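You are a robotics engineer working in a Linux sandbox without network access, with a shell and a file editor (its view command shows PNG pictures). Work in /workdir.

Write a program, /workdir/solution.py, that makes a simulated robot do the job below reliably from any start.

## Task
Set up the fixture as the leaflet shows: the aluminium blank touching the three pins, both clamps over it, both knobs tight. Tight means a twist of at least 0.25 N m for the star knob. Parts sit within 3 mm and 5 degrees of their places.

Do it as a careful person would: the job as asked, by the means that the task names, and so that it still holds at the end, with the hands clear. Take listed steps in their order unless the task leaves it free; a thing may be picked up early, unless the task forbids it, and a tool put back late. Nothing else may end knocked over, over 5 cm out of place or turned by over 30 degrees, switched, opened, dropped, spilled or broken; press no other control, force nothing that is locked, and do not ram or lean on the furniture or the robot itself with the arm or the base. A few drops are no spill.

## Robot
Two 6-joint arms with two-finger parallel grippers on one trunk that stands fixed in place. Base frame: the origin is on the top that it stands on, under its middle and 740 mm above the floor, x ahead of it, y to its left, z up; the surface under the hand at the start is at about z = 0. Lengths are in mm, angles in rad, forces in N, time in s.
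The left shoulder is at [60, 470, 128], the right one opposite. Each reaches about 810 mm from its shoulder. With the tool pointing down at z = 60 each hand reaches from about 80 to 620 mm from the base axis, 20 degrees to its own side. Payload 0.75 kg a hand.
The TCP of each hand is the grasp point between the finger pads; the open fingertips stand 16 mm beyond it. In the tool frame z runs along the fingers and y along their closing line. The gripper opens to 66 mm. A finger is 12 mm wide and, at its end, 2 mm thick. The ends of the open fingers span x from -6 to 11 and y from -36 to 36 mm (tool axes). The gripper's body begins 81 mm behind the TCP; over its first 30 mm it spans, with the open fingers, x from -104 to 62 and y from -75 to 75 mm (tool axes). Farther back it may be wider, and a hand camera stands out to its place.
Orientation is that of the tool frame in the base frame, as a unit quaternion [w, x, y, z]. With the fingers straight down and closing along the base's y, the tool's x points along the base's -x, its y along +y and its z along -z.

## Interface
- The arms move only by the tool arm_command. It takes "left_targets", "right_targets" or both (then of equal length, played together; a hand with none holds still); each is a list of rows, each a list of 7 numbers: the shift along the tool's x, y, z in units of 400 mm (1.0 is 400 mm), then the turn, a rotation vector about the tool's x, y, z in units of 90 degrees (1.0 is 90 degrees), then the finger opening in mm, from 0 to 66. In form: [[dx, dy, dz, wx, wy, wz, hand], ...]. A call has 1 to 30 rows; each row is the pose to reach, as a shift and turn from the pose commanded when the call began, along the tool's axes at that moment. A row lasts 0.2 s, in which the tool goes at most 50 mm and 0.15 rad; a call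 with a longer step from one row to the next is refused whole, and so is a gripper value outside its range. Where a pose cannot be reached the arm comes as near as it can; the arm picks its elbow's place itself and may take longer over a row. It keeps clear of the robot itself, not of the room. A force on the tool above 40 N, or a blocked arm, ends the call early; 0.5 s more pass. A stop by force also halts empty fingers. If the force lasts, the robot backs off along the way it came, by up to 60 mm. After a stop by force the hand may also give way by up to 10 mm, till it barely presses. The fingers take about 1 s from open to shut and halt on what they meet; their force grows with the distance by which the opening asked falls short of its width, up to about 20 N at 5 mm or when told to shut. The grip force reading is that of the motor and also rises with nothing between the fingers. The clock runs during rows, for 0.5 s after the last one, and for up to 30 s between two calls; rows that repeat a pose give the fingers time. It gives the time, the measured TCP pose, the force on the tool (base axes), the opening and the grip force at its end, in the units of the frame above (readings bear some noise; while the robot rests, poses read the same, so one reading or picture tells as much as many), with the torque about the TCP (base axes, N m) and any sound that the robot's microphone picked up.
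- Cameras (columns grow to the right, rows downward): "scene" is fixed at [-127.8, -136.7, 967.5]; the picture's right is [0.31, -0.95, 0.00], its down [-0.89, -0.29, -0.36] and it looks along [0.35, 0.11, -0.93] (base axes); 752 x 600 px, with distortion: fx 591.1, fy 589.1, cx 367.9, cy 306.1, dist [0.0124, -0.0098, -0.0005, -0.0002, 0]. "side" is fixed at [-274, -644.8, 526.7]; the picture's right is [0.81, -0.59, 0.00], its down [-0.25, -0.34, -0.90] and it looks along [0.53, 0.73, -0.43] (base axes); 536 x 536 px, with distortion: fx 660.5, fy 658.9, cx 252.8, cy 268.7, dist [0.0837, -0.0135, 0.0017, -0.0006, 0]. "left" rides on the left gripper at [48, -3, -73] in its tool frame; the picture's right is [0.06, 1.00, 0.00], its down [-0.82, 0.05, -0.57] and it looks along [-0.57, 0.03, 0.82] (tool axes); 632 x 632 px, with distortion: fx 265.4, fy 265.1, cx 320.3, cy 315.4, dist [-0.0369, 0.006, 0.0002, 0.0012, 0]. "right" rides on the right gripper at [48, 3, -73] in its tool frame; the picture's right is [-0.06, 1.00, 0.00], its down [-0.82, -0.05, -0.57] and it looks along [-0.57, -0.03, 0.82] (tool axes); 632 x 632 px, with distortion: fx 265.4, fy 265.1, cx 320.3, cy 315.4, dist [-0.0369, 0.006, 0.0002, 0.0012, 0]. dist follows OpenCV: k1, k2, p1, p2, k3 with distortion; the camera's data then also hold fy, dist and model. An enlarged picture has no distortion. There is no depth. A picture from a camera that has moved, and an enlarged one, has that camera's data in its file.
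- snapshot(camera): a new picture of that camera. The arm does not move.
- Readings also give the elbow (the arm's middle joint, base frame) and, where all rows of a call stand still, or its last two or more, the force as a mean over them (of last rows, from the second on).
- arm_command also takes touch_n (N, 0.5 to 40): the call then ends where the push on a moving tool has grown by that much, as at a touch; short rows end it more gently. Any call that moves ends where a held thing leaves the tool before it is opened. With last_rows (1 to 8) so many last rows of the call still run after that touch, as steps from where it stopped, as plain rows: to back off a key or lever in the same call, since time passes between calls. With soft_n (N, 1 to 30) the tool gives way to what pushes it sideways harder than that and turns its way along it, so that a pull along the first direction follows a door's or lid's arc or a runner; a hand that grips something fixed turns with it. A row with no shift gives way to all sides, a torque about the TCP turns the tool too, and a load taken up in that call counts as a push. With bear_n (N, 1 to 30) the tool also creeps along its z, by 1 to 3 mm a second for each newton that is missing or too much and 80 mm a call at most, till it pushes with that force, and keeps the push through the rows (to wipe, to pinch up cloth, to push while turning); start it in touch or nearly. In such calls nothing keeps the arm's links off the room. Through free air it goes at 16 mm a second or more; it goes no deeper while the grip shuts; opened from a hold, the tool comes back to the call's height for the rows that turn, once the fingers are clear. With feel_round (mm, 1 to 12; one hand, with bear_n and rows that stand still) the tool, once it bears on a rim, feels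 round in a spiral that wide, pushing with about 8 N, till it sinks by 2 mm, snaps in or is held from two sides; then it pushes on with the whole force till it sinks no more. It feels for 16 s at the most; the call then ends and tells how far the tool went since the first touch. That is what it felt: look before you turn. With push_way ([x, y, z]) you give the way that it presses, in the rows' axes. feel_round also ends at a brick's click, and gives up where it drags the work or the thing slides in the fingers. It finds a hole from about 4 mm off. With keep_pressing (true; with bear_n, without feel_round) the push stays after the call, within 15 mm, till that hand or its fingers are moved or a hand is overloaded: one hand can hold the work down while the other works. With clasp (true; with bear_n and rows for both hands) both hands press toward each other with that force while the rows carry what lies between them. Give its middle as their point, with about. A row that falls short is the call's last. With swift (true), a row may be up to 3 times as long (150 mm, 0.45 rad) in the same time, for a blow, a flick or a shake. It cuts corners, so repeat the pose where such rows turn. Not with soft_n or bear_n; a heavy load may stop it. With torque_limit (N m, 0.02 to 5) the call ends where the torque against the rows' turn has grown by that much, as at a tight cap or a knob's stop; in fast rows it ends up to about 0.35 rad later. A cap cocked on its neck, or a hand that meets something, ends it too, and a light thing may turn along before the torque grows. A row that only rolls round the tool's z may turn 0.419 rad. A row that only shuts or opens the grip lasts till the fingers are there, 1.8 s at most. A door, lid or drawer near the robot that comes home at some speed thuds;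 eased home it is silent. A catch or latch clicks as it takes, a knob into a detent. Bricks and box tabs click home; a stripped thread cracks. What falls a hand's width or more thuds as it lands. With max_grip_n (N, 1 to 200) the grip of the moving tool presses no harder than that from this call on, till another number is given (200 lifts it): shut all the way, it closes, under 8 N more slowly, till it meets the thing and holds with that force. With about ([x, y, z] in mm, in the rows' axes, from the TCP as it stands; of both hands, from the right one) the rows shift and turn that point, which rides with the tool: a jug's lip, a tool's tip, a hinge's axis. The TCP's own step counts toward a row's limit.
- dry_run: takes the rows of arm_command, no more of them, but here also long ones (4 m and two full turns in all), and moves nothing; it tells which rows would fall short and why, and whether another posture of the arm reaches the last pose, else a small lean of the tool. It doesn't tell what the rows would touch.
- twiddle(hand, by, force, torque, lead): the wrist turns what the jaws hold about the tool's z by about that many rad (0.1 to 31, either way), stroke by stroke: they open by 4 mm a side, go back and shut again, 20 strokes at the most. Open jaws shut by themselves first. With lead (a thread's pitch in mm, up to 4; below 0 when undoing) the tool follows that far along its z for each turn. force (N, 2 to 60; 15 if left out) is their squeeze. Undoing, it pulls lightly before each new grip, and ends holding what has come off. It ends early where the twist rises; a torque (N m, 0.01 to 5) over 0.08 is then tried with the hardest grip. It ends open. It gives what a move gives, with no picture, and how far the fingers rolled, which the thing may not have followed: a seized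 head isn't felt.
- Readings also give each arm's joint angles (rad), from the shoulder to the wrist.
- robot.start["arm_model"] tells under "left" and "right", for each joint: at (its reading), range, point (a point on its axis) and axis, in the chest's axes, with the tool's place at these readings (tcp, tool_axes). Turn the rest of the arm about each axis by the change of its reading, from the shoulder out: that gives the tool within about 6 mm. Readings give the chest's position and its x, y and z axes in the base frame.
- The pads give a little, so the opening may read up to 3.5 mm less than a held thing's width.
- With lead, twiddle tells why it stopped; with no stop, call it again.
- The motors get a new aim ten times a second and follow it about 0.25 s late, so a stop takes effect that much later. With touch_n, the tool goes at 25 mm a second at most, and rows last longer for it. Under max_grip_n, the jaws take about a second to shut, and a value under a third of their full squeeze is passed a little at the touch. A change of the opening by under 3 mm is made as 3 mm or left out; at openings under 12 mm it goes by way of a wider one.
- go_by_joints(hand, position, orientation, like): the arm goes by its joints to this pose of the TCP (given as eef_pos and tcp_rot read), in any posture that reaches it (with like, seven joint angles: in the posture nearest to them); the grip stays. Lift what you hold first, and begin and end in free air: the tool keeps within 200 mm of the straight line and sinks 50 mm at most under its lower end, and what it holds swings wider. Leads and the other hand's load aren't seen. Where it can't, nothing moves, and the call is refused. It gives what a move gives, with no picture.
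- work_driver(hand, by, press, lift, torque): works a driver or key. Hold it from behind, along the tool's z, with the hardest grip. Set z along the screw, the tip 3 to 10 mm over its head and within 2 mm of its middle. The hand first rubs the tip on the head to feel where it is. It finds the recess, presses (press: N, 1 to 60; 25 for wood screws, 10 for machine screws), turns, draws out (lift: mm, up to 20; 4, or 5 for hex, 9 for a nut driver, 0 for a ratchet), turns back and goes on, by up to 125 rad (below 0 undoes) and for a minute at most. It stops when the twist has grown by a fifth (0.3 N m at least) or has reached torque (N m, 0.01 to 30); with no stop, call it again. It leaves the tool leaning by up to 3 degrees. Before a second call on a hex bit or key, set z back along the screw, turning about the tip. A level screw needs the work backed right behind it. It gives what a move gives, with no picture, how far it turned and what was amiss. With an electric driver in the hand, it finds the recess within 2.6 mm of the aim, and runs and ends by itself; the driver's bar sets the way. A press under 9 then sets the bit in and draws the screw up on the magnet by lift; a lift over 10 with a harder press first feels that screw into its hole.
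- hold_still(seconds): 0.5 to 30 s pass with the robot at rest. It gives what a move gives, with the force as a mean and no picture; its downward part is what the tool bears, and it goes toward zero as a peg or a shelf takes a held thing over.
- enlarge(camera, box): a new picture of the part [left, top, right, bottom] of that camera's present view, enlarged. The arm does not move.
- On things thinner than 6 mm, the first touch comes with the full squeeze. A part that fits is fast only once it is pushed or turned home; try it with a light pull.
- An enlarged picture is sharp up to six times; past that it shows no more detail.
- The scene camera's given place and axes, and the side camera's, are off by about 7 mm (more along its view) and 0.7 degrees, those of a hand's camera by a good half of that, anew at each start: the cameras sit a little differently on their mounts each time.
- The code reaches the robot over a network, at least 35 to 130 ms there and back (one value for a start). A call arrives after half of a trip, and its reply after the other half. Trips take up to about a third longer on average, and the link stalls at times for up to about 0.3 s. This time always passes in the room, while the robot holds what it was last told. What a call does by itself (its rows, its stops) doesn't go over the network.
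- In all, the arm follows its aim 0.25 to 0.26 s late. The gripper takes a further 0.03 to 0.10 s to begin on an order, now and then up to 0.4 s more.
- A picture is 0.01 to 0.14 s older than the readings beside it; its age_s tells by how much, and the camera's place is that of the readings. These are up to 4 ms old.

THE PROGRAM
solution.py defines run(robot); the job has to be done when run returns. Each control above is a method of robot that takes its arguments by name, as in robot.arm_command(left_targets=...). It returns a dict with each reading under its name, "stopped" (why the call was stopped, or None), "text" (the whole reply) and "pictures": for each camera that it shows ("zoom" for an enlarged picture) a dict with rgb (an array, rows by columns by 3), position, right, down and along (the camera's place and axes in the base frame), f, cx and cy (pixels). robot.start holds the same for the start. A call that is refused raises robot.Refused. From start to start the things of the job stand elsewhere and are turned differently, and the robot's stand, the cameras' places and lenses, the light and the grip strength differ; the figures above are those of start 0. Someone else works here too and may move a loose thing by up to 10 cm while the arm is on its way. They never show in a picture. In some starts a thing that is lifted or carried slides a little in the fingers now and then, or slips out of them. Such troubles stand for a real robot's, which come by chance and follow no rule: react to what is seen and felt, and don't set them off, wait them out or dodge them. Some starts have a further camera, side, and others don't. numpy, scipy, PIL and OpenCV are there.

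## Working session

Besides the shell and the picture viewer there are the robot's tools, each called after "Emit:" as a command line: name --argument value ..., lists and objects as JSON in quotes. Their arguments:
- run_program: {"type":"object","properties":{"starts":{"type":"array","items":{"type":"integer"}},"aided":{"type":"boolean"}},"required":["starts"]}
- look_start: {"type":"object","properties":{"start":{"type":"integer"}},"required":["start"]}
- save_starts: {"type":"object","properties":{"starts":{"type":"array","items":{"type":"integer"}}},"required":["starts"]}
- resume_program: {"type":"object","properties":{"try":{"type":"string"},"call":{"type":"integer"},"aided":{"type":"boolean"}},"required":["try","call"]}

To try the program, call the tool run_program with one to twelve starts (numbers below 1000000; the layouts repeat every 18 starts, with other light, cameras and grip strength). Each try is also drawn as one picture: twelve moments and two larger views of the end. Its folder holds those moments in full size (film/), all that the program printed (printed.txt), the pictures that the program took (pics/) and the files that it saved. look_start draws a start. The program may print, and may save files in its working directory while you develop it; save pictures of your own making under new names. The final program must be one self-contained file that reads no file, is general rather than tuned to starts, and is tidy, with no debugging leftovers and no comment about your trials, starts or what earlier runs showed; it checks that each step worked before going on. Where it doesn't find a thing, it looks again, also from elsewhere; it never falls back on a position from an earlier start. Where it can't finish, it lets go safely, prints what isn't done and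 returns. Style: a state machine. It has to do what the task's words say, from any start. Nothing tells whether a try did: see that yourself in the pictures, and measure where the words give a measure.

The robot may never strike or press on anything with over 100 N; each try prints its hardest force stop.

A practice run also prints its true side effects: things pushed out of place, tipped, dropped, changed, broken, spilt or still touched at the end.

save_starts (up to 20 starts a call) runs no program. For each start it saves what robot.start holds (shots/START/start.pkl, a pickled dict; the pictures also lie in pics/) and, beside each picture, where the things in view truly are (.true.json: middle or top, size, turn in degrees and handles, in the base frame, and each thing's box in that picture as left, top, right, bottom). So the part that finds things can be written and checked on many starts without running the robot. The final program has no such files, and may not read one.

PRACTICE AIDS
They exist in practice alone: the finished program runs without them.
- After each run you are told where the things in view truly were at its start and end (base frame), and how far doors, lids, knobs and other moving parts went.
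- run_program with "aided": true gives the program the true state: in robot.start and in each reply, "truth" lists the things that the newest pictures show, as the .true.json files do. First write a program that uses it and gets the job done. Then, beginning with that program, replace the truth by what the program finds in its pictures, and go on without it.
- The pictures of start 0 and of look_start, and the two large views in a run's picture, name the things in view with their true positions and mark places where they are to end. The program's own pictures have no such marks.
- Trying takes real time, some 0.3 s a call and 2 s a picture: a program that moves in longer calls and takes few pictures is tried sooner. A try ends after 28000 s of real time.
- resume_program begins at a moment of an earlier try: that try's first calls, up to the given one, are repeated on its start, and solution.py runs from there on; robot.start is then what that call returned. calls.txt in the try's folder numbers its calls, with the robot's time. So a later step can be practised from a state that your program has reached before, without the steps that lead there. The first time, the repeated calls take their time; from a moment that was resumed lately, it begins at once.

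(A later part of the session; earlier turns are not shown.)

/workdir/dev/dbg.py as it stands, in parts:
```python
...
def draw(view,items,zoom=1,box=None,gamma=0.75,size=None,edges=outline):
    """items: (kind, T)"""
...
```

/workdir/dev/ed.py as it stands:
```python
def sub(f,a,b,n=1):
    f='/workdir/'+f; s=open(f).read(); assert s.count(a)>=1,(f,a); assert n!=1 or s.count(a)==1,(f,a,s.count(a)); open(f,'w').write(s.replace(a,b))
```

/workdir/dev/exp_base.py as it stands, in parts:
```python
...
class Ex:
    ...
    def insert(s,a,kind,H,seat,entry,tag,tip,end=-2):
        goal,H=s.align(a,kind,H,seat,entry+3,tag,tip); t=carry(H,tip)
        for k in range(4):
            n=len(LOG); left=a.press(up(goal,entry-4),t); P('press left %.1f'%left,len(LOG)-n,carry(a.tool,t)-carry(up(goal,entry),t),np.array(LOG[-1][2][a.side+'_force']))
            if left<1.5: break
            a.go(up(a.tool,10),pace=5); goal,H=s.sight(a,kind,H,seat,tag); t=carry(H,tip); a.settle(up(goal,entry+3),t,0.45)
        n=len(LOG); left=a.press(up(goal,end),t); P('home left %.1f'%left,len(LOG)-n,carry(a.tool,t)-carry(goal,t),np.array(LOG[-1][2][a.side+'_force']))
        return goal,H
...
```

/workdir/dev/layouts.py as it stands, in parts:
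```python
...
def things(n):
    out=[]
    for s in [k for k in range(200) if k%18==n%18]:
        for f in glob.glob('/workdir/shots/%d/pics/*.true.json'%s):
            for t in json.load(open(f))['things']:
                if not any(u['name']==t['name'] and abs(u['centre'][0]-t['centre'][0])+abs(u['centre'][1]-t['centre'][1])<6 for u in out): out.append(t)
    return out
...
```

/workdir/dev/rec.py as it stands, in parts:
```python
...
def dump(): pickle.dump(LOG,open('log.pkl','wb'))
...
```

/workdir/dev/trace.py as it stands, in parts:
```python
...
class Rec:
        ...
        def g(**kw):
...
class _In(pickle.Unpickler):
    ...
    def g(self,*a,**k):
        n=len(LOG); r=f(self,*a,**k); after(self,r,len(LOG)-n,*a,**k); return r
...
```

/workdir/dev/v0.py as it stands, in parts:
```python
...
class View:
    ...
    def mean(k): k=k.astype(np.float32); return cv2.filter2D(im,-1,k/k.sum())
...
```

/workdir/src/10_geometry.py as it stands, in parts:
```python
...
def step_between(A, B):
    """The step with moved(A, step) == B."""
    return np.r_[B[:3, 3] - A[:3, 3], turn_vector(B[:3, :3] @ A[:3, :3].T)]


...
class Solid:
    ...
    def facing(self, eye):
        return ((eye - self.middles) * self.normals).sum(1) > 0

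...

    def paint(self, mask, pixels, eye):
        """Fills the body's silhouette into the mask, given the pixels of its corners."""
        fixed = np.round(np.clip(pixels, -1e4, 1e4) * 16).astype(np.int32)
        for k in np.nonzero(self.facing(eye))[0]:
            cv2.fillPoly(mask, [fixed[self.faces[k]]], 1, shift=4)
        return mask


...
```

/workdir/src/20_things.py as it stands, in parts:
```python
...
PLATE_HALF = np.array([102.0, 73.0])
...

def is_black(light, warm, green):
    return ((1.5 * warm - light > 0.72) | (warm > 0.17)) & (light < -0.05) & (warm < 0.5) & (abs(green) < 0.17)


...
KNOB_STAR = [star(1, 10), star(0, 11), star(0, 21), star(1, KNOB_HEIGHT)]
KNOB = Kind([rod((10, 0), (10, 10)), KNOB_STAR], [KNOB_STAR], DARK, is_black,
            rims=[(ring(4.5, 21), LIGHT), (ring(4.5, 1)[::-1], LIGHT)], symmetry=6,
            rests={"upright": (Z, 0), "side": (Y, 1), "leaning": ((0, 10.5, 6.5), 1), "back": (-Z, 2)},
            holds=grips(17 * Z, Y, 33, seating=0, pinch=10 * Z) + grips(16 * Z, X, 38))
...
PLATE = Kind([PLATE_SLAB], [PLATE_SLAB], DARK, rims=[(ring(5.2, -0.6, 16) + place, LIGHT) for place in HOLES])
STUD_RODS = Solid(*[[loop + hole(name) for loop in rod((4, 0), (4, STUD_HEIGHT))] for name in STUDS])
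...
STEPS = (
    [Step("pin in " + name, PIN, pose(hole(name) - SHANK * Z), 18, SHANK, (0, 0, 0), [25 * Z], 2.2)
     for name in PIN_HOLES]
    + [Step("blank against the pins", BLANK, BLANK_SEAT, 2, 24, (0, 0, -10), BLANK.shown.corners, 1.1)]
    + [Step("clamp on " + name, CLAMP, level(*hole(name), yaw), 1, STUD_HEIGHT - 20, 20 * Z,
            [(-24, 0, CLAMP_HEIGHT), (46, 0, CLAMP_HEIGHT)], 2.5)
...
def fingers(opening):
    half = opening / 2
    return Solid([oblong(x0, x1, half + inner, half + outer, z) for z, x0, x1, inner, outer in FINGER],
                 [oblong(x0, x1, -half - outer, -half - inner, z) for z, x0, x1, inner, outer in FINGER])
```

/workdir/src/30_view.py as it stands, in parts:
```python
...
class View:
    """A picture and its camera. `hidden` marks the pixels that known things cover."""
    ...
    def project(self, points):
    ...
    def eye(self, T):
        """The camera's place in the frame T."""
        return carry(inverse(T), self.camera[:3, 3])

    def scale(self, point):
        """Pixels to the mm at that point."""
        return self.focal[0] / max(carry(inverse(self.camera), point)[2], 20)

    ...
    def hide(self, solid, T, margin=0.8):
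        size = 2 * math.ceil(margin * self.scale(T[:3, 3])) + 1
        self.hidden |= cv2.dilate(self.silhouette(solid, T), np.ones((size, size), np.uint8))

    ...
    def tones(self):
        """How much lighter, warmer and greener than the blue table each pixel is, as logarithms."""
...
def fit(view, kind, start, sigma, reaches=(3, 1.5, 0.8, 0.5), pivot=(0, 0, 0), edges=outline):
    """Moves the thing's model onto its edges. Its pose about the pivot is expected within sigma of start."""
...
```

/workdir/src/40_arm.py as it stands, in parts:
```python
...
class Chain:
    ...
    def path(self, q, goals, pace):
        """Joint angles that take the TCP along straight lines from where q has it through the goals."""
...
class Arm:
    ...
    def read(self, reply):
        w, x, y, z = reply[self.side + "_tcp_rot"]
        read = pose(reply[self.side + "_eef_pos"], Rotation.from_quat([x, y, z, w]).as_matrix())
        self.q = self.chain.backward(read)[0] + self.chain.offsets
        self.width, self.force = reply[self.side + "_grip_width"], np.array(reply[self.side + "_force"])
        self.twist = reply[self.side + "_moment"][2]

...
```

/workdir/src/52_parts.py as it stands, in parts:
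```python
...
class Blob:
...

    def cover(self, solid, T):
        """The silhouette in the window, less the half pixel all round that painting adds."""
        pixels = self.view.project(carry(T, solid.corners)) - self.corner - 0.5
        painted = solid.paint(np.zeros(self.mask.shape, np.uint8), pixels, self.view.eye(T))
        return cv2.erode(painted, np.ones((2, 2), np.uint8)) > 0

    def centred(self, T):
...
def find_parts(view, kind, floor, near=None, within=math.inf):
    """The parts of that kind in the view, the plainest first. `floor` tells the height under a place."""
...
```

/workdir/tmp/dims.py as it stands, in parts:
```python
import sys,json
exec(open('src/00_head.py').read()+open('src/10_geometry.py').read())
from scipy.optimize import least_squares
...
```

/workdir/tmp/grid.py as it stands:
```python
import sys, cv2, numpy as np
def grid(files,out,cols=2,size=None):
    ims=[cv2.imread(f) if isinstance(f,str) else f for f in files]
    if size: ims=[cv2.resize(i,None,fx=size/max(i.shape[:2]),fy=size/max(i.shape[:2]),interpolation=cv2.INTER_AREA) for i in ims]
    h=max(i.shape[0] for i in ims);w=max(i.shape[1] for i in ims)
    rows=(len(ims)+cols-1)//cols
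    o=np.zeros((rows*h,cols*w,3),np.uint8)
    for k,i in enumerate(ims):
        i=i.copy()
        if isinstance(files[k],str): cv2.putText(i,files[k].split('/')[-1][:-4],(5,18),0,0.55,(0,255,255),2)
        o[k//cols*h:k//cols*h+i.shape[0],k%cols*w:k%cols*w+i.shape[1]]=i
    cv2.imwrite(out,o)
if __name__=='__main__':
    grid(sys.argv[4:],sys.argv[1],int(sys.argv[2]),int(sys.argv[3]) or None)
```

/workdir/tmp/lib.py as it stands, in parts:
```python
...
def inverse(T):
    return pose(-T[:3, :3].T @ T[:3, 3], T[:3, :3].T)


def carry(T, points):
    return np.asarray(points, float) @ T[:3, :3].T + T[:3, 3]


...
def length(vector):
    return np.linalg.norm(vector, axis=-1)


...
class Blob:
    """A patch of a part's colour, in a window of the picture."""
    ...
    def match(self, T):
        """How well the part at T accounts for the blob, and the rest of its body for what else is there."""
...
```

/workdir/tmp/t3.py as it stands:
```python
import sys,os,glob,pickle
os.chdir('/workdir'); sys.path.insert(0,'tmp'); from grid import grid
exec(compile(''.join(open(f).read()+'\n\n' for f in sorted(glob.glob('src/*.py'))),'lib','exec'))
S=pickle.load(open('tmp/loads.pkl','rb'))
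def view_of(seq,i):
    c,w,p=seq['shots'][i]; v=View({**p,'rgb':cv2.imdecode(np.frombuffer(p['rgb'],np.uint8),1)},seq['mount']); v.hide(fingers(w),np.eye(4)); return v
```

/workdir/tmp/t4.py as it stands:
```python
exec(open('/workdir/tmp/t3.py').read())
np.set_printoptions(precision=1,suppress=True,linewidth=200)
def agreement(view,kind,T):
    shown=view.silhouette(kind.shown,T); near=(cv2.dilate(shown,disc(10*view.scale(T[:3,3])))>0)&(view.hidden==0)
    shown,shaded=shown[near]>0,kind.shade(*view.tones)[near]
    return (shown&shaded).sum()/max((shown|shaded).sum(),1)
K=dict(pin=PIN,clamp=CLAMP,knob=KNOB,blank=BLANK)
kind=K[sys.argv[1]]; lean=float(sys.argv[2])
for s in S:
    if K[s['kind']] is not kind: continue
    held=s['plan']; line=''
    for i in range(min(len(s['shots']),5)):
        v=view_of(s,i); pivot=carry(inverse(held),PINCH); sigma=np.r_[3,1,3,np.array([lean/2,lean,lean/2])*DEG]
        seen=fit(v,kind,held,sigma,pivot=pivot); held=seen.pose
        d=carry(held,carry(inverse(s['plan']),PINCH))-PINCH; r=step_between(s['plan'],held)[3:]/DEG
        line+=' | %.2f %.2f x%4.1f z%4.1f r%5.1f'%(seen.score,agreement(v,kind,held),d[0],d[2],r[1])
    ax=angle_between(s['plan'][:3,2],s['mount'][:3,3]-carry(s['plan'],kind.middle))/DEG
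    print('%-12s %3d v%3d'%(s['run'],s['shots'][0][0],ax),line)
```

```bash
cd /workdir && python3 tmp/t4.py knob 3 | cut -c1-125; python3 tmp/t4.py clamp 3 | awk 'NR%3==0' | cut -c1-125;  python3 tmp/t4.py blank 3 | cut -c1-125
```

```text
018_start13  395 v 30  | 0.84 0.91 x-0.8 z 0.2 r -1.0 | 0.88 0.78 x-1.0 z 0.2 r -2.0 | 0.91 0.77 x-1.0 z 0.3 r -2.2
018_start13  503 v 30  | 0.91 0.91 x 0.9 z-0.7 r -1.3 | 0.72 0.79 x 0.8 z-0.5 r -1.2 | 0.72 0.78 x 0.8 z-0.5 r -1.1
018_start14  1096 v 29  | 0.85 0.92 x-0.8 z 0.7 r -0.3 | 0.65 0.80 x-1.1 z 1.1 r -0.6 | 0.65 0.80 x-1.0 z 1.0 r -0.7
018_start14  1207 v 27  | 0.89 0.89 x 1.5 z 2.6 r -1.1 | 0.67 0.75 x 1.6 z 2.6 r -1.5 | 0.72 0.74 x 1.5 z 2.8 r -1.8
018_start16  420 v 28  | 0.81 0.77 x-0.1 z-1.1 r -2.3 | 0.88 0.88 x-0.3 z-0.7 r -1.6
018_start6   364 v 29  | 0.76 0.85 x 0.1 z 0.9 r  1.0 | 0.90 0.78 x 0.3 z 0.7 r -0.9 | 0.88 0.77 x 0.2 z 0.8 r -1.3
018_start6   520 v 28  | 0.91 0.90 x 0.7 z 0.8 r -0.6 | 0.88 0.91 x 0.7 z 0.8 r -0.9
018_start6   580 v 28  | 0.92 0.91 x-0.5 z-0.9 r -1.3 | 0.92 0.91 x-0.5 z-0.8 r -1.6
018_start6   644 v 28  | 0.89 0.91 x 0.3 z 0.6 r -1.3 | 0.88 0.92 x 0.3 z 0.7 r -1.7
018_start6   700 v 28  | 0.92 0.91 x-1.3 z-1.3 r -2.1 | 0.71 0.83 x-1.4 z-1.0 r -2.4
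018_start6   759 v 28  | 0.88 0.92 x-0.2 z 0.9 r -1.1 | 0.88 0.92 x-0.2 z 1.1 r -1.7
018_start6   820 v 28  | 0.91 0.92 x-0.8 z-0.2 r -1.3 | 0.88 0.92 x-0.9 z-0.0 r -1.7
018_start6   878 v 28  | 0.90 0.91 x-0.2 z 0.7 r -1.2 | 0.88 0.91 x-0.3 z 0.8 r -1.0
018_start6   938 v 28  | 0.87 0.90 x 0.5 z 0.1 r -1.7 | 0.90 0.91 x 0.5 z 0.1 r -2.1
018_start6   995 v 28  | 0.90 0.92 x-0.7 z-1.4 r -0.5 | 0.87 0.91 x-0.6 z-1.5 r -0.4
018_start6   1054 v 28  | 0.89 0.91 x 0.4 z 0.2 r -0.9 | 0.89 0.91 x 0.4 z 0.2 r -1.1
018_start6   1112 v 28  | 0.06 0.66 x 0.1 z 0.9 r -0.2 | 0.08 0.67 x 0.2 z 0.5 r -0.4
018_start6   1173 v 28  | 0.88 0.91 x 0.6 z 1.2 r -0.9 | 0.87 0.90 x 0.6 z 1.5 r -2.3
018_start6   1232 v 28  | 0.89 0.92 x 0.0 z 0.4 r -0.7 | 0.89 0.91 x-0.0 z 0.5 r -0.9
018_start6   1292 v 28  | 0.83 0.92 x-0.1 z-0.2 r -0.7 | 0.88 0.93 x-0.2 z 0.1 r -1.9
018_start6   1350 v 28  | 0.89 0.91 x 0.0 z 1.1 r -1.6 | 0.91 0.90 x-0.0 z 1.2 r -2.1
018_start6   1411 v 28  | 0.88 0.91 x 0.5 z-0.4 r -1.7 | 0.88 0.91 x 0.5 z-0.4 r -2.2
018_start6   1473 v 28  | 0.89 0.91 x-0.0 z 0.0 r -1.2 | 0.89 0.92 x-0.0 z 0.1 r -1.5
020_start16  382 v 31  | 0.85 0.83 x-0.8 z-0.8 r -1.7 | 0.89 0.80 x-0.9 z-0.6 r -0.9 | 0.86 0.80 x-0.8 z-0.8 r -0.8
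020_start16  491 v 31  | 0.93 0.90 x-0.0 z 1.0 r -1.0 | 0.70 0.78 x-0.2 z 1.2 r -0.6 | 0.72 0.77 x 0.0 z 0.8 r -0.4
020_start3   615 v 27  | 0.88 0.92 x 0.4 z-0.5 r -1.5 | 0.79 0.78 x 0.5 z-0.5 r -1.5 | 0.86 0.76 x 0.3 z-0.3 r -1.6
020_start3   730 v 27  | 0.86 0.91 x 0.1 z 0.6 r -1.7 | 0.87 0.78 x-0.0 z 0.7 r -2.1 | 0.88 0.76 x-0.0 z 0.7 r -2.1
020_start5   436 v 30  | 0.85 0.89 x 0.5 z 0.8 r -0.8 | 0.86 0.80 x 0.5 z 0.7 r -0.8 | 0.88 0.78 x 0.5 z 0.5 r -0.7
020_start5   723 v 30  | 0.92 0.89 x 0.1 z-0.8 r -0.7 | 0.76 0.77 x-0.1 z-0.6 r -0.3 | 0.79 0.76 x-0.0 z-0.8 r  0.1
020_start6   365 v 29  | 0.81 0.91 x-0.1 z 0.1 r -0.0 | 0.87 0.79 x-0.2 z 0.3 r -1.1 | 0.88 0.77 x-0.1 z 0.3 r -1.2
020_start6   480 v 28  | 0.87 0.90 x 0.1 z-0.4 r -1.6 | 0.77 0.78 x-0.0 z-0.0 r -2.6 | 0.88 0.76 x 0.1 z-0.1 r -2.7
018_start14  962 v 17  | 0.88 0.96 x 0.0 z-0.1 r  0.1 | 1.00 0.97 x-0.3 z 0.9 r -2.1
018_start16  254 v 62  | 1.00 0.99 x-0.3 z 0.5 r -0.6 | 1.00 0.99 x-0.2 z 0.7 r -0.8
018_start6   249 v 10  | 1.00 0.97 x 0.1 z-3.0 r  0.0 | 1.00 0.96 x 0.0 z-2.8 r -1.0 | 1.00 0.96 x 0.0 z-2.8 r -0.9
018_start7   325 v 41  | 0.99 0.99 x 0.1 z-0.5 r  0.1 | 0.93 0.98 x 0.3 z-0.5 r  0.1 | 0.90 0.98 x 0.2 z-0.8 r  0.5
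018_start7   462 v 24  | 0.89 0.96 x 1.9 z 2.7 r  1.1 | 0.95 0.96 x 1.9 z 2.8 r  1.1
018_start7   579 v 24  | 0.92 0.95 x-0.5 z 0.7 r -0.1 | 0.96 0.96 x-0.6 z 0.8 r  0.1
018_start7   701 v 24  | 0.93 0.96 x-1.2 z-1.1 r -1.1 | 0.93 0.96 x-1.2 z-1.1 r -1.1
018_start7   834 v 24  | 0.91 0.95 x-0.1 z 0.1 r  0.3 | 0.96 0.96 x-0.1 z 0.2 r  0.1
018_start7   955 v 24  | 0.93 0.95 x-0.8 z-0.9 r -0.0 | 0.92 0.95 x-0.8 z-0.9 r -0.0
018_start7   1089 v 24  | 0.91 0.96 x-0.3 z-0.9 r -0.5 | 0.95 0.96 x-0.4 z-0.9 r -0.5
020_start16  279 v 41  | 0.98 0.99 x 0.5 z-0.1 r -0.0 | 0.98 0.98 x 0.6 z-0.3 r  0.1 | 0.99 0.98 x 0.5 z-0.4 r  0.4
020_start3   529 v 15  | 0.95 0.93 x-0.0 z 0.6 r -1.5 | 1.00 0.95 x-0.1 z 0.5 r -0.1
020_start5   308 v  4  | 0.97 0.96 x-0.8 z 0.9 r  0.4 | 1.00 0.96 x-0.6 z 0.8 r  0.2
020_start6   259 v 39  | 0.99 0.98 x-0.2 z 1.8 r -0.2 | 0.98 0.98 x-0.2 z 1.9 r  0.1 | 0.99 0.98 x-0.2 z 1.9 r  0.2
018_start13  226 v 33  | 1.00 0.91 x-0.6 z 0.8 r -0.1 | 0.97 0.99 x-0.5 z 0.7 r  0.0 | 0.98 0.99 x-0.5 z 0.7 r -0.0
018_start14  854 v 27  | 1.00 0.84 x-0.3 z-0.1 r -0.3 | 0.99 0.90 x-0.2 z-0.2 r -0.3 | 0.98 0.86 x-0.1 z-0.2 r -0.3
018_start14  906 v 27  | 0.99 0.85 x-0.4 z 0.4 r -0.2 | 0.97 0.90 x-0.4 z 0.4 r -0.2 | 1.00 0.86 x-0.4 z 0.4 r -0.1
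018_start16  206 v 31  | 1.00 0.98 x-0.4 z-0.3 r -0.3 | 0.93 0.97 x-0.3 z-0.5 r -0.1 | 0.96 0.97 x-0.3 z-0.5 r -0.1
018_start6   195 v 29  | 1.00 0.97 x-0.7 z 0.1 r -0.1 | 0.98 0.98 x-0.5 z-0.1 r  0.0 | 0.96 0.97 x-0.5 z-0.1 r -0.0
018_start7   237 v 31  | 0.98 0.97 x 0.7 z 0.4 r  0.1 | 0.73 0.94 x 0.8 z 0.3 r  0.2 | 0.99 0.99 x 0.8 z 0.2 r  0.2
020_start14  378 v 27  | 1.00 0.85 x-0.3 z 0.8 r  0.0 | 0.97 0.90 x-0.2 z 0.7 r  0.1 | 0.98 0.87 x-0.2 z 0.7 r  0.1
020_start16  194 v 31  | 0.99 0.96 x 0.2 z-0.4 r -0.4 | 0.94 0.97 x 0.4 z-0.7 r -0.2 | 0.96 0.97 x 0.4 z-0.7 r -0.2
020_start3   422 v 44  | 0.94 0.86 x-0.3 z-1.4 r -0.2 | 0.88 0.93 x-0.2 z-1.5 r  0.0 | 0.96 0.97 x-0.2 z-1.5 r -0.1
020_start5   203 v 29  | 0.99 0.78 x 0.5 z 0.1 r  0.2 | 0.91 0.67 x 0.7 z-0.0 r  0.2 | 0.97 0.64 x 0.7 z-0.0 r  0.2
020_start6   189 v 29  | 1.00 0.97 x 0.7 z-1.7 r -0.1 | 0.99 0.97 x 0.9 z-1.9 r  0.1 | 0.97 0.97 x 0.9 z-1.9 r  0.0
```

```bash
cd /workdir && awk -F'[][]' '$2>=528 && $2<=700' runs/020_start5/out.txt | grep -v "plate 0\|settle\|press" | cut -c1-150 | head -70
```

```text
[531]  parts knob [('upright', 398, -189, 16, 0.57, ''), ('leaning', 495, -77, 17, 0.42, '')]
[531] == LOCATE knob tight on B6 right t=759
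[535]  parts knob [('upright', 399, -187, 16, 0.67, '')]
[535] == GRASP knob tight on B6 right t=764
[536]  plan right direct w 33 o 55 c 0 tilt 0 at [ 399.  -186.6   27.1] q [ 0.7  0.4  1.7  0.   1.  -1.1] effort 0.2
[539]  parts knob [('upright', 401, -190, 15, 0.52, '')]
[539] !! Trouble the part is not where it was
[539] == RECOVER knob tight on B6 right t=769
[541] == NEXT knob tight on B6 right t=772
[541] == LOCATE knob tight on B6 right t=772
[545]  parts knob [('upright', 400, -189, 16, 0.56, '')]
[545] == LOCATE knob tight on B6 right t=775
[551]  parts knob [('side', 201, 359, 17, 0.45, '')]
[551] == LOCATE knob tight on B6 left t=787
[555]  parts knob [('side', 194, 86, 17, 0.65, '')]
[555] == GRASP knob tight on B6 left t=791
[557]  put down (array([118. ,  66.1,  16.9]), array([0., 1., 0.]))
[557]  plan left relay w 38 o 60 c 0 tilt 0 at [193.9  82.3  26.8] q [ 1.2  0.3  1.8 -0.1  1.   0.3] effort 2.0
[560]  parts knob []
[560] !! Trouble the part is not where it was
[560] == RECOVER knob tight on B6 left t=795
[562] == NEXT knob tight on B6 left t=798
[562] == LOCATE knob tight on B6 left t=798
[566]  parts knob [('side', 194, 86, 17, 0.63, '')]
[566] == GRASP knob tight on B6 left t=802
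[568]  put down (array([278. ,  86.1,  16.9]), array([ 0., -1.,  0.]))
[568]  plan left relay w 38 o 60 c 0 tilt 2 at [194.1  90.9  27.1] q [ 1.2  0.3  1.9 -0.1  0.9 -2.8] effort 2.5
[572]  parts knob [('side', 193, 82, 16, 0.44, 'P')]
[572] !! Trouble the part is not where it was
[572] == RECOVER knob tight on B6 left t=812
[574] == NEXT knob tight on B6 left t=815
[574] == LOCATE knob tight on B6 left t=815
[578]  parts knob [('side', 193, 86, 17, 0.66, '')]
[578] == GRASP knob tight on B6 left t=820
[579] dry right hand would fall short: row 6, 7 (row 6: the arm would meet the other arm; short by 95.0 mm and 0.175 rad; no clear posture reaches the
[580]  put down (array([ 363.9, -292. ,   16.9]), array([ 0., -1.,  0.]))
[580]  plan right relay w 38 o 60 c 0 tilt 16 at [192.7  86.7  27.6] q [ 1.3  0.7  1.2  0.1  0.9 -0.3] effort 1.1
[584]  parts knob []
[584] !! Trouble the part is not where it was
[584] == RECOVER knob tight on B6 right t=831
[586] == NEXT knob tight on B6 right t=834
[586] == LOCATE knob tight on B6 right t=834
[591]  parts knob [('side', 194, 87, 17, 0.63, '')]
[591] == GRASP knob tight on B6 left t=843
[592] dry right hand would fall short: row 6, 7 (row 6: the arm would meet the other arm; short by 115.0 mm and 0.209 rad; no clear posture reaches th
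[593]  put down (array([ 423.9, -352. ,   16.9]), array([0., 1., 0.]))
[593]  plan right relay w 38 o 60 c 0 tilt 1 at [193.5  82.8  27.1] q [1.3 0.9 0.8 0.  1.4 2.9] effort 2.2
[598]  parts knob []
[598] !! Trouble the part is not where it was
[598] == RECOVER knob tight on B6 right t=857
[600] == NEXT knob tight on B6 right t=860
[600] == LOCATE knob tight on B6 right t=860
[607]  parts knob [('side', 193, 86, 16, 0.62, '')]
[607] == GRASP knob tight on B6 left t=874
[609]  put down (array([318. ,  46.1,  16.9]), array([ 0., -1.,  0.]))
[609]  plan left relay w 38 o 60 c 0 tilt 28 at [193.1  85.2  27.1] q [ 1.3  0.6  1.4  0.   1.6 -2.9] effort 3.7
[613]  parts knob []
[613] !! Trouble the part is not where it was
[613] == RECOVER knob tight on B6 left t=884
[615] == NEXT knob tight on B6 left t=886
[615] == LOCATE knob tight on B6 left t=886
[619]  parts knob [('side', 192, 86, 24, 0.64, 'P')]
[619] == GRASP knob tight on B6 left t=892
[621]  put down (array([298. , 186.1,  16.9]), array([0., 1., 0.]))
[621]  plan left relay w 38 o 60 c 0 tilt 26 at [195.2  78.6  31.5] q [ 1.1  0.6  1.4 -0.3  1.6  0.5] effort 3.0
[624]  parts knob [('side', 197, 87, 17, 0.65, '')]
[624] == GRASP knob tight on B6 left t=899
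[626]  put down (array([118. ,  86.1,  16.9]), array([0., 1., 0.]))
[626]  plan left relay w 38 o 60 c 0 tilt 2 at [196.9  83.9  26.9] q [ 1.2  0.3  1.8 -0.1  0.9  0.3] effort 2.0
[629]  parts knob []
```

```bash
cd /workdir && python3 tmp/grid.py tmp/g.png 3 420 runs/020_start5/n0535_find.jpg runs/020_start5/n0539_find.jpg runs/020_start5/n0545_find.jpg runs/020_start5/n0555_find.jpg runs/020_start5/n0560_find.jpg runs/020_start5/n0578_find.jpg; awk -F'[][]' '$2>=630 && $2<=725' runs/020_start5/out.txt | grep "parts\|SURV" | cut -c1-120 | tail -16
```

```text
[652]  parts knob []
[658]  parts knob [('side', 195, 86, 17, 0.66, '')]
[665]  parts knob []
[674]  parts knob [('side', 194, 86, 17, 0.6, '')]
[680]  parts knob []
[680] == SURVEY knob tight on B6 right t=982
[698]  parts knob [('upright', 399, -188, 16, 0.87, ''), ('side', 147, -425, 17, 0.56, ''), ('leaning', 197, 73, 17, 0.4
[698]  parts knob [('upright', 400, -187, 15, 0.72, '')]
[698]  parts knob [('upright', 400, -187, 16, 0.83, '')]
[698]  parts knob [('upright', 403, -183, 16, 0.76, '')]
[698]  parts knob [('upright', 401, -186, 16, 0.88, ''), ('side', 199, 358, 17, 0.53, '')]
[698]  parts knob []
[698]  parts knob [('side', 187, 359, 17, 0.41, '')]
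[698]  parts knob []
[702]  parts knob [('upright', 400, -188, 16, 0.74, ''), ('leaning', 303, -142, 17, 0.43, '')]
[706]  parts knob [('upright', 400, -187, 16, 0.88, '')]
```

View /workdir/tmp/g.png

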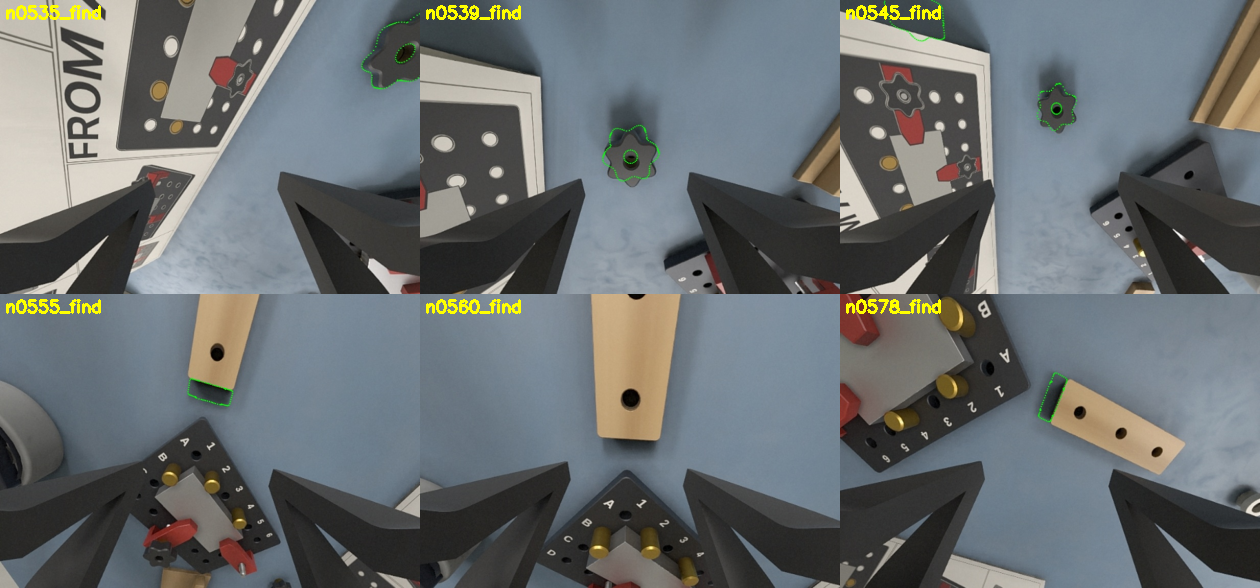

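```bash
cd /workdir && cat dev/dbg.py; cat tmp/t2.py; cat dev/layouts.py | head -20
```

```text
import glob, json, pickle, os, sys
_src=''.join(open(f).read()+'\n\n' for f in sorted(glob.glob('/workdir/src/*.py')))
open('/workdir/tmp/lib.py','w').write(_src)
exec(compile(_src,'/workdir/tmp/lib.py','exec'))
sys.path.insert(0,'/workdir/tmp'); from grid import grid
np.set_printoptions(precision=2,suppress=True,linewidth=170)
def load_pic(f):
    f=f.replace('.png',''); p=json.load(open(f+'.json')); p['rgb']=cv2.imread(f+'.png')[:,:,::-1].copy(); return p
def draw(view,items,zoom=1,box=None,gamma=0.75,size=None,edges=outline):
    """items: (kind, T)"""
    if box is None and size:
        px=np.concatenate([view.project(carry(T,k.body.corners)) for k,T in items]); c=(px.min(0)+px.max(0))/2; h=(px.max(0)-px.min(0)).max()*0.62
        box=[c[0]-h,c[1]-h,c[0]+h,c[1]+h]; zoom=size/(2*h)
    if box is None: box=[0,0,view.rgb.shape[1],view.rgb.shape[0]]
    o=np.array(box[:2],float); M=np.array([[zoom,0,-o[0]*zoom],[0,zoom,-o[1]*zoom]])
    im=(255*(view.rgb[:,:,::-1]/255)**gamma).astype(np.uint8)
    im[(view.hidden>0)&(cv2.erode(view.hidden,np.ones((3,3)))==0)]=(255,0,255)
    im=cv2.warpAffine(im,M,(round((box[2]-box[0])*zoom),round((box[3]-box[1])*zoom)),flags=cv2.INTER_CUBIC)
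    for k,T in items:
        for p in (view.project(carry(T,edges(view,k,T)[0]))-o)*zoom:
            if np.abs(p).max()<5000: cv2.circle(im,tuple(np.int32(p*16)),14,(0,255,0),-1,cv2.LINE_AA,4)
    return im
def deg(s): s=np.array(s,float); s[3:]/=DEG; return s
KINDS={'pin':PIN,'blank':BLANK,'clamp':CLAMP,'knob':KNOB}
def run_views(folder):
    L=pickle.load(open(folder+'/log.pkl','rb'))
    for v in pickle.load(open(folder+'/views.pkl','rb')):
        s=v['shot']; p=L[s['index']][2]['pictures'][s['side']]; p={**p,'rgb':cv2.imdecode(np.frombuffer(p['rgb'],np.uint8),1)}
        view=View(p,s['tool']@s['mount']); k=KINDS[v['kind']]
        cov=[(PLATE.body,v['plate']),(STUD_RODS,v['plate'])]+[(st.kind.body,v['plate']@v['done'][st.name]) for st in STEPS if st.name in v['done']]
        for solid,T in [(fingers(s['width']),s['tool'])]+cov[0 if k is KNOB else 2:]: view.hide(solid,T,2.0)
        yield v,view,k
exec(open('dev/dbg.py').read())
import collections
S=collections.defaultdict(list); ims=[]
for d in sorted(glob.glob('runs/%s*'%sys.argv[1])):
  last=[]
  for v,view,k in run_views(d):
    if v['near'] is None or sum(length(p-v['near'])<25 for p in last)>3: continue
    last.append(v['near']); fl=lambda p:16*(np.abs(carry(inverse(v['plate']),p)[:2])<PLATE_HALF).all()
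    F=find_parts(view,k,fl,v['near'],v['within'])
    for f in F:
        S[v['kind']].append(round(float(f.score),2))
        if 0.4<f.score<0.8:
            im=draw(view,[(k,f.pose)],size=160); cv2.putText(im,'%s %d %s %.2f'%(d[10:],v['call'],f.rest[:4],f.score),(2,12),0,0.38,(0,255,255),1); ims.append(im)
for k in S: print(k,sorted(S[k]))
grid(ims[:60],'tmp/g.png',10)
import glob, json
def things(n):
    out=[]
    for s in [k for k in range(200) if k%18==n%18]:
        for f in glob.glob('/workdir/shots/%d/pics/*.true.json'%s):
            for t in json.load(open(f))['things']:
                if not any(u['name']==t['name'] and abs(u['centre'][0]-t['centre'][0])+abs(u['centre'][1]-t['centre'][1])<6 for u in out): out.append(t)
    return out
if __name__=='__main__':
    S={'fixture plate':'PL','locating pin':'p','aluminium blank':'B','strap clamp':'C','star knob':'K'}
    for n in range(18):
        T=things(n)
        print(n,' '.join('%s(%d,%d%s)'%(S[t['name']],*t['centre'][:2],(',y%d'%t['yaw'] if S[t['name']] in 'PLBC' else '')+(',z%d t%d'%(t['centre'][2],t['tilt']) if S[t['name']]=='C' and (t['tilt']!=18 or t['centre'][2]!=7) else '')) for k in S for t in T if t['name']==k))
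    print({t['name']:(t['centre'],t['size']) for n in range(18) for t in things(n) if t['name'] not in S})
```

```bash
cd /workdir && cat > tmp/mkset.py <<'E'
# all logged hand views (any kind) with the layout's truth -> tmp/set.pkl
import sys,glob,pickle,re,numpy as np
sys.path.insert(0,'dev'); from layouts import things
out=[]
for d in sorted(glob.glob('runs/01[78]*')+glob.glob('runs/02*')):
    try: L=pickle.load(open(d+'/log.pkl','rb')); V=pickle.load(open(d+'/views.pkl','rb'))
    except Exception as e: continue
    n=int(re.findall(r'start(\d+)',d)[0]); T=things(n); seen=set()
    for v in V:
        s=v['shot']
        if (s['index'],v['kind']) in seen: continue
        seen.add((s['index'],v['kind']))
        out.append({**v,'run':d[5:],'pic':L[s['index']][2]['pictures'][s['side']],'truth':[(t['name'],t['centre']) for t in T]})
pickle.dump(out,open('tmp/set.pkl','wb')); print(len(out))
E
python3 tmp/mkset.py; cat > tmp/t5.py <<'E'
exec(open('dev/dbg.py').read())
SET=pickle.load(open('tmp/set.pkl','rb'))
def view_of(v,k):
    s=v['shot']; view=View({**v['pic'],'rgb':cv2.imdecode(np.frombuffer(v['pic']['rgb'],np.uint8),1)},s['tool']@s['mount'])
    cov=[(PLATE.body,v['plate']),(STUD_RODS,v['plate'])]+[(st.kind.body,v['plate']@v['done'][st.name]) for st in STEPS if st.name in v['done']]
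    for solid,T in [(fingers(s['width']),s['tool'])]+cov[0 if k is KNOB else 2:]: view.hide(solid,T,2.0)
    return view
def floor_of(v): return lambda p:16*(np.abs(carry(inverse(v['plate']),p)[:2])<PLATE_HALF).all()
E
cat > tmp/t6.py <<'E'
exec(open('tmp/t5.py').read())
import collections
ims=[]; per=collections.Counter()
for v in SET:
    if v['near'] is None or len(v['done'])>6: continue
    view=None
    for name,c in v['truth']:
        if name!='star knob': continue
        c=np.array([c[0],c[1],16.]); cam=(v['shot']['tool']@v['shot']['mount'])
        if length(c-cam[:3,3])>260 or per[v['run'][4:]]>=5: continue
        view=view or view_of(v,KNOB); p=view.project(c)
        if not(40<p[0]<590 and 30<p[1]<590) or view.hidden[int(p[1]),int(p[0])]: continue
        h=int(32*view.scale(c)); w=np.s_[max(int(p[1])-h,0):int(p[1])+h,max(int(p[0])-h,0):int(p[0])+h]
        a=(255*(view.rgb[w][:,:,::-1]/255)**0.75).astype(np.uint8); m=is_black(*view.tones)[w]
        if m.mean()<0.08: continue
        b=np.dstack([np.clip(128+100*view.tones[0][w],0,255),np.clip(view.tones[1][w]*600+40,0,255),m*255]).astype(np.uint8)
        im=np.vstack([cv2.resize(x,(95,95)) for x in (a,np.dstack([b[...,1]]*3),np.dstack([b[...,2]]*3))]); cv2.putText(im,v['run'][1:3]+v['run'][9:]+' %d'%v['call'],(2,10),0,0.35,(0,255,255),1)
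        ims.append(im); per[v['run'][4:]]+=1
print(len(ims)); grid(ims[:39],'tmp/g.png',13)
E
python3 tmp/t6.py
```

```text
905
38
```

View /workdir/tmp/g.png

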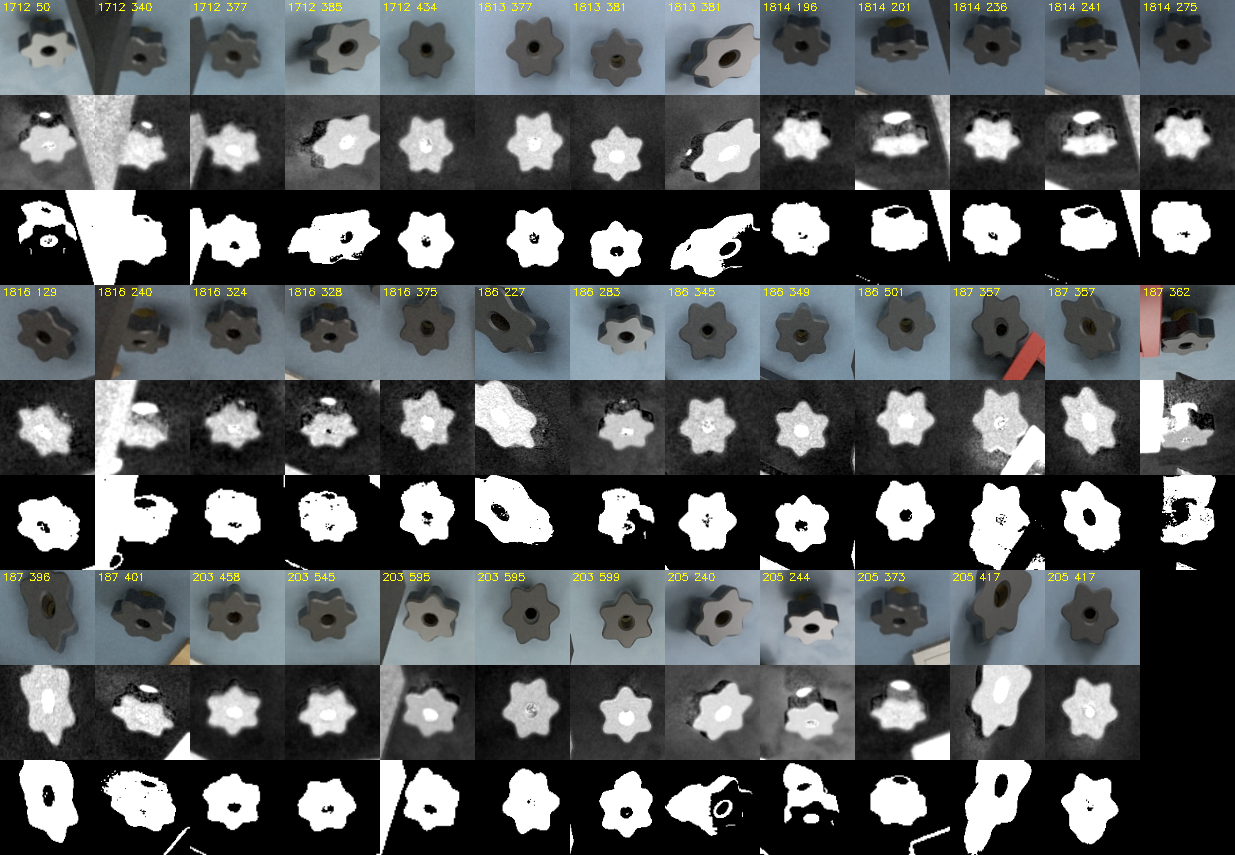

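```bash
cd /workdir && cat > tmp/t7.py <<'E'
# detection scores vs layout truth:  python3 tmp/t7.py kind [lo hi]
exec(open('tmp/t5.py').read())
import collections,time
name={'knob':'star knob','pin':'locating pin','clamp':'strap clamp','blank':'aluminium blank'}[sys.argv[1]]; k=KINDS[sys.argv[1]]
lo,hi=map(float,sys.argv[2:4]) if len(sys.argv)>3 else (0.5,0.7)
good=collections.defaultdict(list); bad=[]; miss=0; ims=[]; used=collections.defaultdict(list); t0=time.time()
first=min(i for i,s in enumerate(STEPS) if s.kind is k)
for v in SET:
    if len(v['done'])>first and v['kind']!=sys.argv[1]: continue
    cam=v['shot']['tool']@v['shot']['mount']
    if any(length(step_between(cam,c)[:3])<15 for c in used[v['run'][4:]]): continue
    used[v['run'][4:]].append(cam)
    view=view_of(v,k); F=[f for f in find_parts(view,k,floor_of(v)) if f.place[0]<505]
    T=[np.array(c) for n,c in v['truth'] if n==name]
    for f in F:
        true=min(length((f.place-c)[:2]) for c in T)<16; d=length(f.place-cam[:3,3])
        (good['near' if d<230 else 'far'] if true else bad).append(round(float(f.score),2))
        if (true and d<230 and (f.score<hi or f.rest!='upright')) or (not true and f.score>lo):
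            im=draw(view,[(k,f.pose)],size=125); cv2.putText(im,'%s %d %s'%(v['run'][1:3]+v['run'][9:],v['call'],f.rest[:4]),(2,10),0,0.35,(0,255,255),1); cv2.putText(im,'%.2f'%f.score,(2,120),0,0.45,(0,255,0) if true else (0,0,255),1); ims.append((not true,f.score,im))
for n in good: print(n,len(good[n]),np.percentile(good[n],[0,5,10,25,50,90]))
print('false',len(bad),sorted(bad)[-25:],'t',int(time.time()-t0))
ims.sort(key=lambda x:(x[0],x[1]*(-1 if x[0] else 1))); a=[i[2] for i in ims if not i[0]][:30]+[i[2] for i in ims if i[0]][:30]
if a: grid(a,'tmp/g.png',10)
E
python3 tmp/t7.py knob
python3 - <<'E'
import sys; sys.path.insert(0,'dev')
from ed import sub
sub('src/10_geometry.py','''    def paint(self, mask, pixels, eye):
        """Fills the body's silhouette into the mask, given the pixels of its corners."""
        fixed = np.round(np.clip(pixels, -1e4, 1e4) * 16).astype(np.int32)
        for k in np.nonzero(self.facing(eye))[0]:''','''    def paint(self, mask, pixels, eye, which=True):
        """Fills the silhouette of the body, or of some of its faces, into the mask, given its corners' pixels."""
        fixed = np.round(np.clip(pixels, -1e4, 1e4) * 16).astype(np.int32)
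        for k in np.nonzero(self.facing(eye) & which)[0]:''')
sub('src/52_parts.py','''    def cover(self, solid, T):
        """The silhouette in the window, less the half pixel all round that painting adds."""
        pixels = self.view.project(carry(T, solid.corners)) - self.corner - 0.5
        painted = solid.paint(np.zeros(self.mask.shape, np.uint8), pixels, self.view.eye(T))
''','''    def cover(self, solid, T):
        """The silhouette in the window, less the half pixel all round that painting adds."""
        pixels = self.view.project(carry(T, solid.corners)) - self.corner - 0.5
        faces = solid is not KNOB.shown or solid.normals @ T[2, :3] > 0.3       # a knob's flanks mirror the table
        painted = solid.paint(np.zeros(self.mask.shape, np.uint8), pixels, self.view.eye(T), faces)
''')
sub('src/20_things.py','''def is_black(light, warm, green):
    return ((1.5 * warm - light > 0.72) | (warm > 0.17)) & (light < -0.05) & (warm < 0.5) & (abs(green) < 0.17)
''','''def is_grey(light, warm, green):
    return (warm > 0.16) & (warm < 0.5) & (abs(green) < 0.17)
''')
sub('src/20_things.py','DARK, is_black,','DARK, is_grey,')
E
grep -n is_black src/*.py dev/*.py; python3 tmp/t7.py knob
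```

```text
far 139 [0.38 0.62 0.68 0.8  0.88 0.95]
near 63 [0.48 0.52 0.59 0.77 0.86 0.93]
false 303 [0.6, 0.6, 0.61, 0.62, 0.63, 0.63, 0.63, 0.63, 0.64, 0.65, 0.65, 0.65, 0.66, 0.66, 0.66, 0.67, 0.76, 0.76, 0.88, 0.89, 0.89, 0.92, 0.92, 0.92, 0.93] t 136
far 128 [0.52 0.65 0.78 0.9  0.94 0.97]
near 62 [0.79 0.82 0.84 0.92 0.94 0.96]
false 216 [0.66, 0.66, 0.66, 0.66, 0.67, 0.67, 0.67, 0.68, 0.69, 0.69, 0.71, 0.72, 0.76, 0.8, 0.81, 0.82, 0.83, 0.83, 0.84, 0.91, 0.93, 0.93, 0.93, 0.94, 0.95] t 73
```

View /workdir/tmp/g.png

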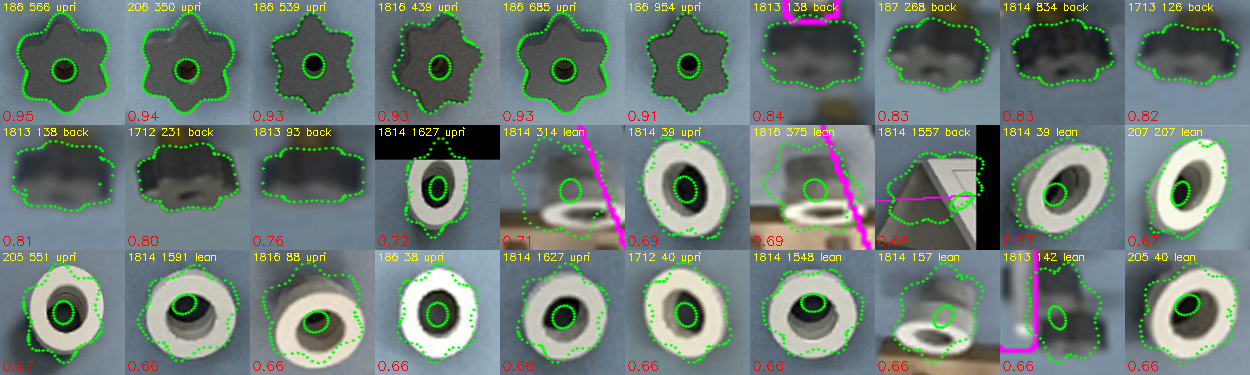

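```bash
cd /workdir && cat > tmp/t8.py <<'E'
exec(open('tmp/t5.py').read())
import collections
_r=Blob.refine
def refine(self,rest,T,sigma,floor):
    f=_r(self,rest,T,sigma,floor); s=fit(self.view,self.kind,f.pose,sigma,(0.5,),pivot=self.kind.middle); f.info=(self.match(f.pose),s.score,np.median(self.tones[self.mask][:,0]),np.percentile(self.tones[self.mask][:,0],80)); return f
Blob.refine=refine
used=collections.defaultdict(list); R=[]
for v in SET:
    if len(v['done'])>6 and v['kind']!='knob': continue
    cam=v['shot']['tool']@v['shot']['mount']
    if any(length(step_between(cam,c)[:3])<15 for c in used[v['run'][4:]]): continue
    used[v['run'][4:]].append(cam)
    for f in find_parts(view_of(v,KNOB),KNOB,floor_of(v)):
        if f.score>0.5 and f.place[0]<505:
            d,n=min((length((f.place-np.array(c))[:2]),n) for n,c in v['truth']); R.append((n if d<25 else 'other',length(f.place-cam[:3,3]),f.score,*f.info))
for n in set(r[0] for r in R):
    for near in (1,0):
        A=np.array([r[2:] for r in R if r[0]==n and (r[1]<260)==near])
        if len(A): print(n,'near' if near else 'far',len(A),'score,match,edge,light,l80:',*[np.percentile(a,[0,10,50,90,100]) for a in A.T],sep=' ')
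E
python3 tmp/t8.py
```

```text
flanged bush near 10 score,match,edge,light,l80: [0.51 0.61 0.64 0.66 0.67] [0.66 0.75 0.82 0.88 0.88] [0.23 0.23 0.32 0.58 0.64] [-0.16  0.16  0.37  0.59  0.61] [0.49 0.51 0.63 0.66 0.66]
flanged bush far 43 score,match,edge,light,l80: [0.54 0.59 0.63 0.66 0.72] [0.67 0.74 0.83 0.87 0.9 ] [0.15 0.19 0.29 0.45 0.57] [-0.17 -0.04  0.3   0.47  0.54] [0.27 0.4  0.57 0.67 0.69]
brass thumb nut far 7 score,match,edge,light,l80: [0.5  0.51 0.54 0.55 0.55] [0.65 0.66 0.7  0.74 0.74] [0.24 0.27 0.37 0.42 0.44] [0.5  0.5  0.6  0.76 0.76] [0.51 0.51 0.62 0.79 0.8 ]
star knob near 78 score,match,edge,light,l80: [0.79 0.85 0.94 0.96 0.98] [0.82 0.9  0.99 0.99 1.  ] [0.54 0.79 0.85 0.94 0.98] [-1.03 -0.95 -0.84 -0.3   0.38] [-1.   -0.9  -0.8  -0.25  0.46]
star knob far 115 score,match,edge,light,l80: [0.52 0.75 0.94 0.98 0.99] [0.67 0.81 0.98 0.99 1.  ] [0.35 0.61 0.87 0.97 1.  ] [-1.19 -1.   -0.87 -0.54  0.17] [-1.11 -0.91 -0.78 -0.42  0.29]
other near 11 score,match,edge,light,l80: [0.51 0.55 0.91 0.94 0.95] [0.64 0.72 0.96 0.98 0.98] [0.23 0.36 0.82 0.88 0.89] [-0.91 -0.91 -0.8   0.33  0.42] [-0.87 -0.85 -0.66  0.39  0.45]
other far 43 score,match,edge,light,l80: [0.5  0.53 0.59 0.8  0.84] [0.65 0.68 0.77 0.9  0.91] [0.19 0.25 0.36 0.78 0.86] [-1.24 -1.05 -0.09  0.52  0.75] [-1.08 -0.87  0.22  0.61  0.79]
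```

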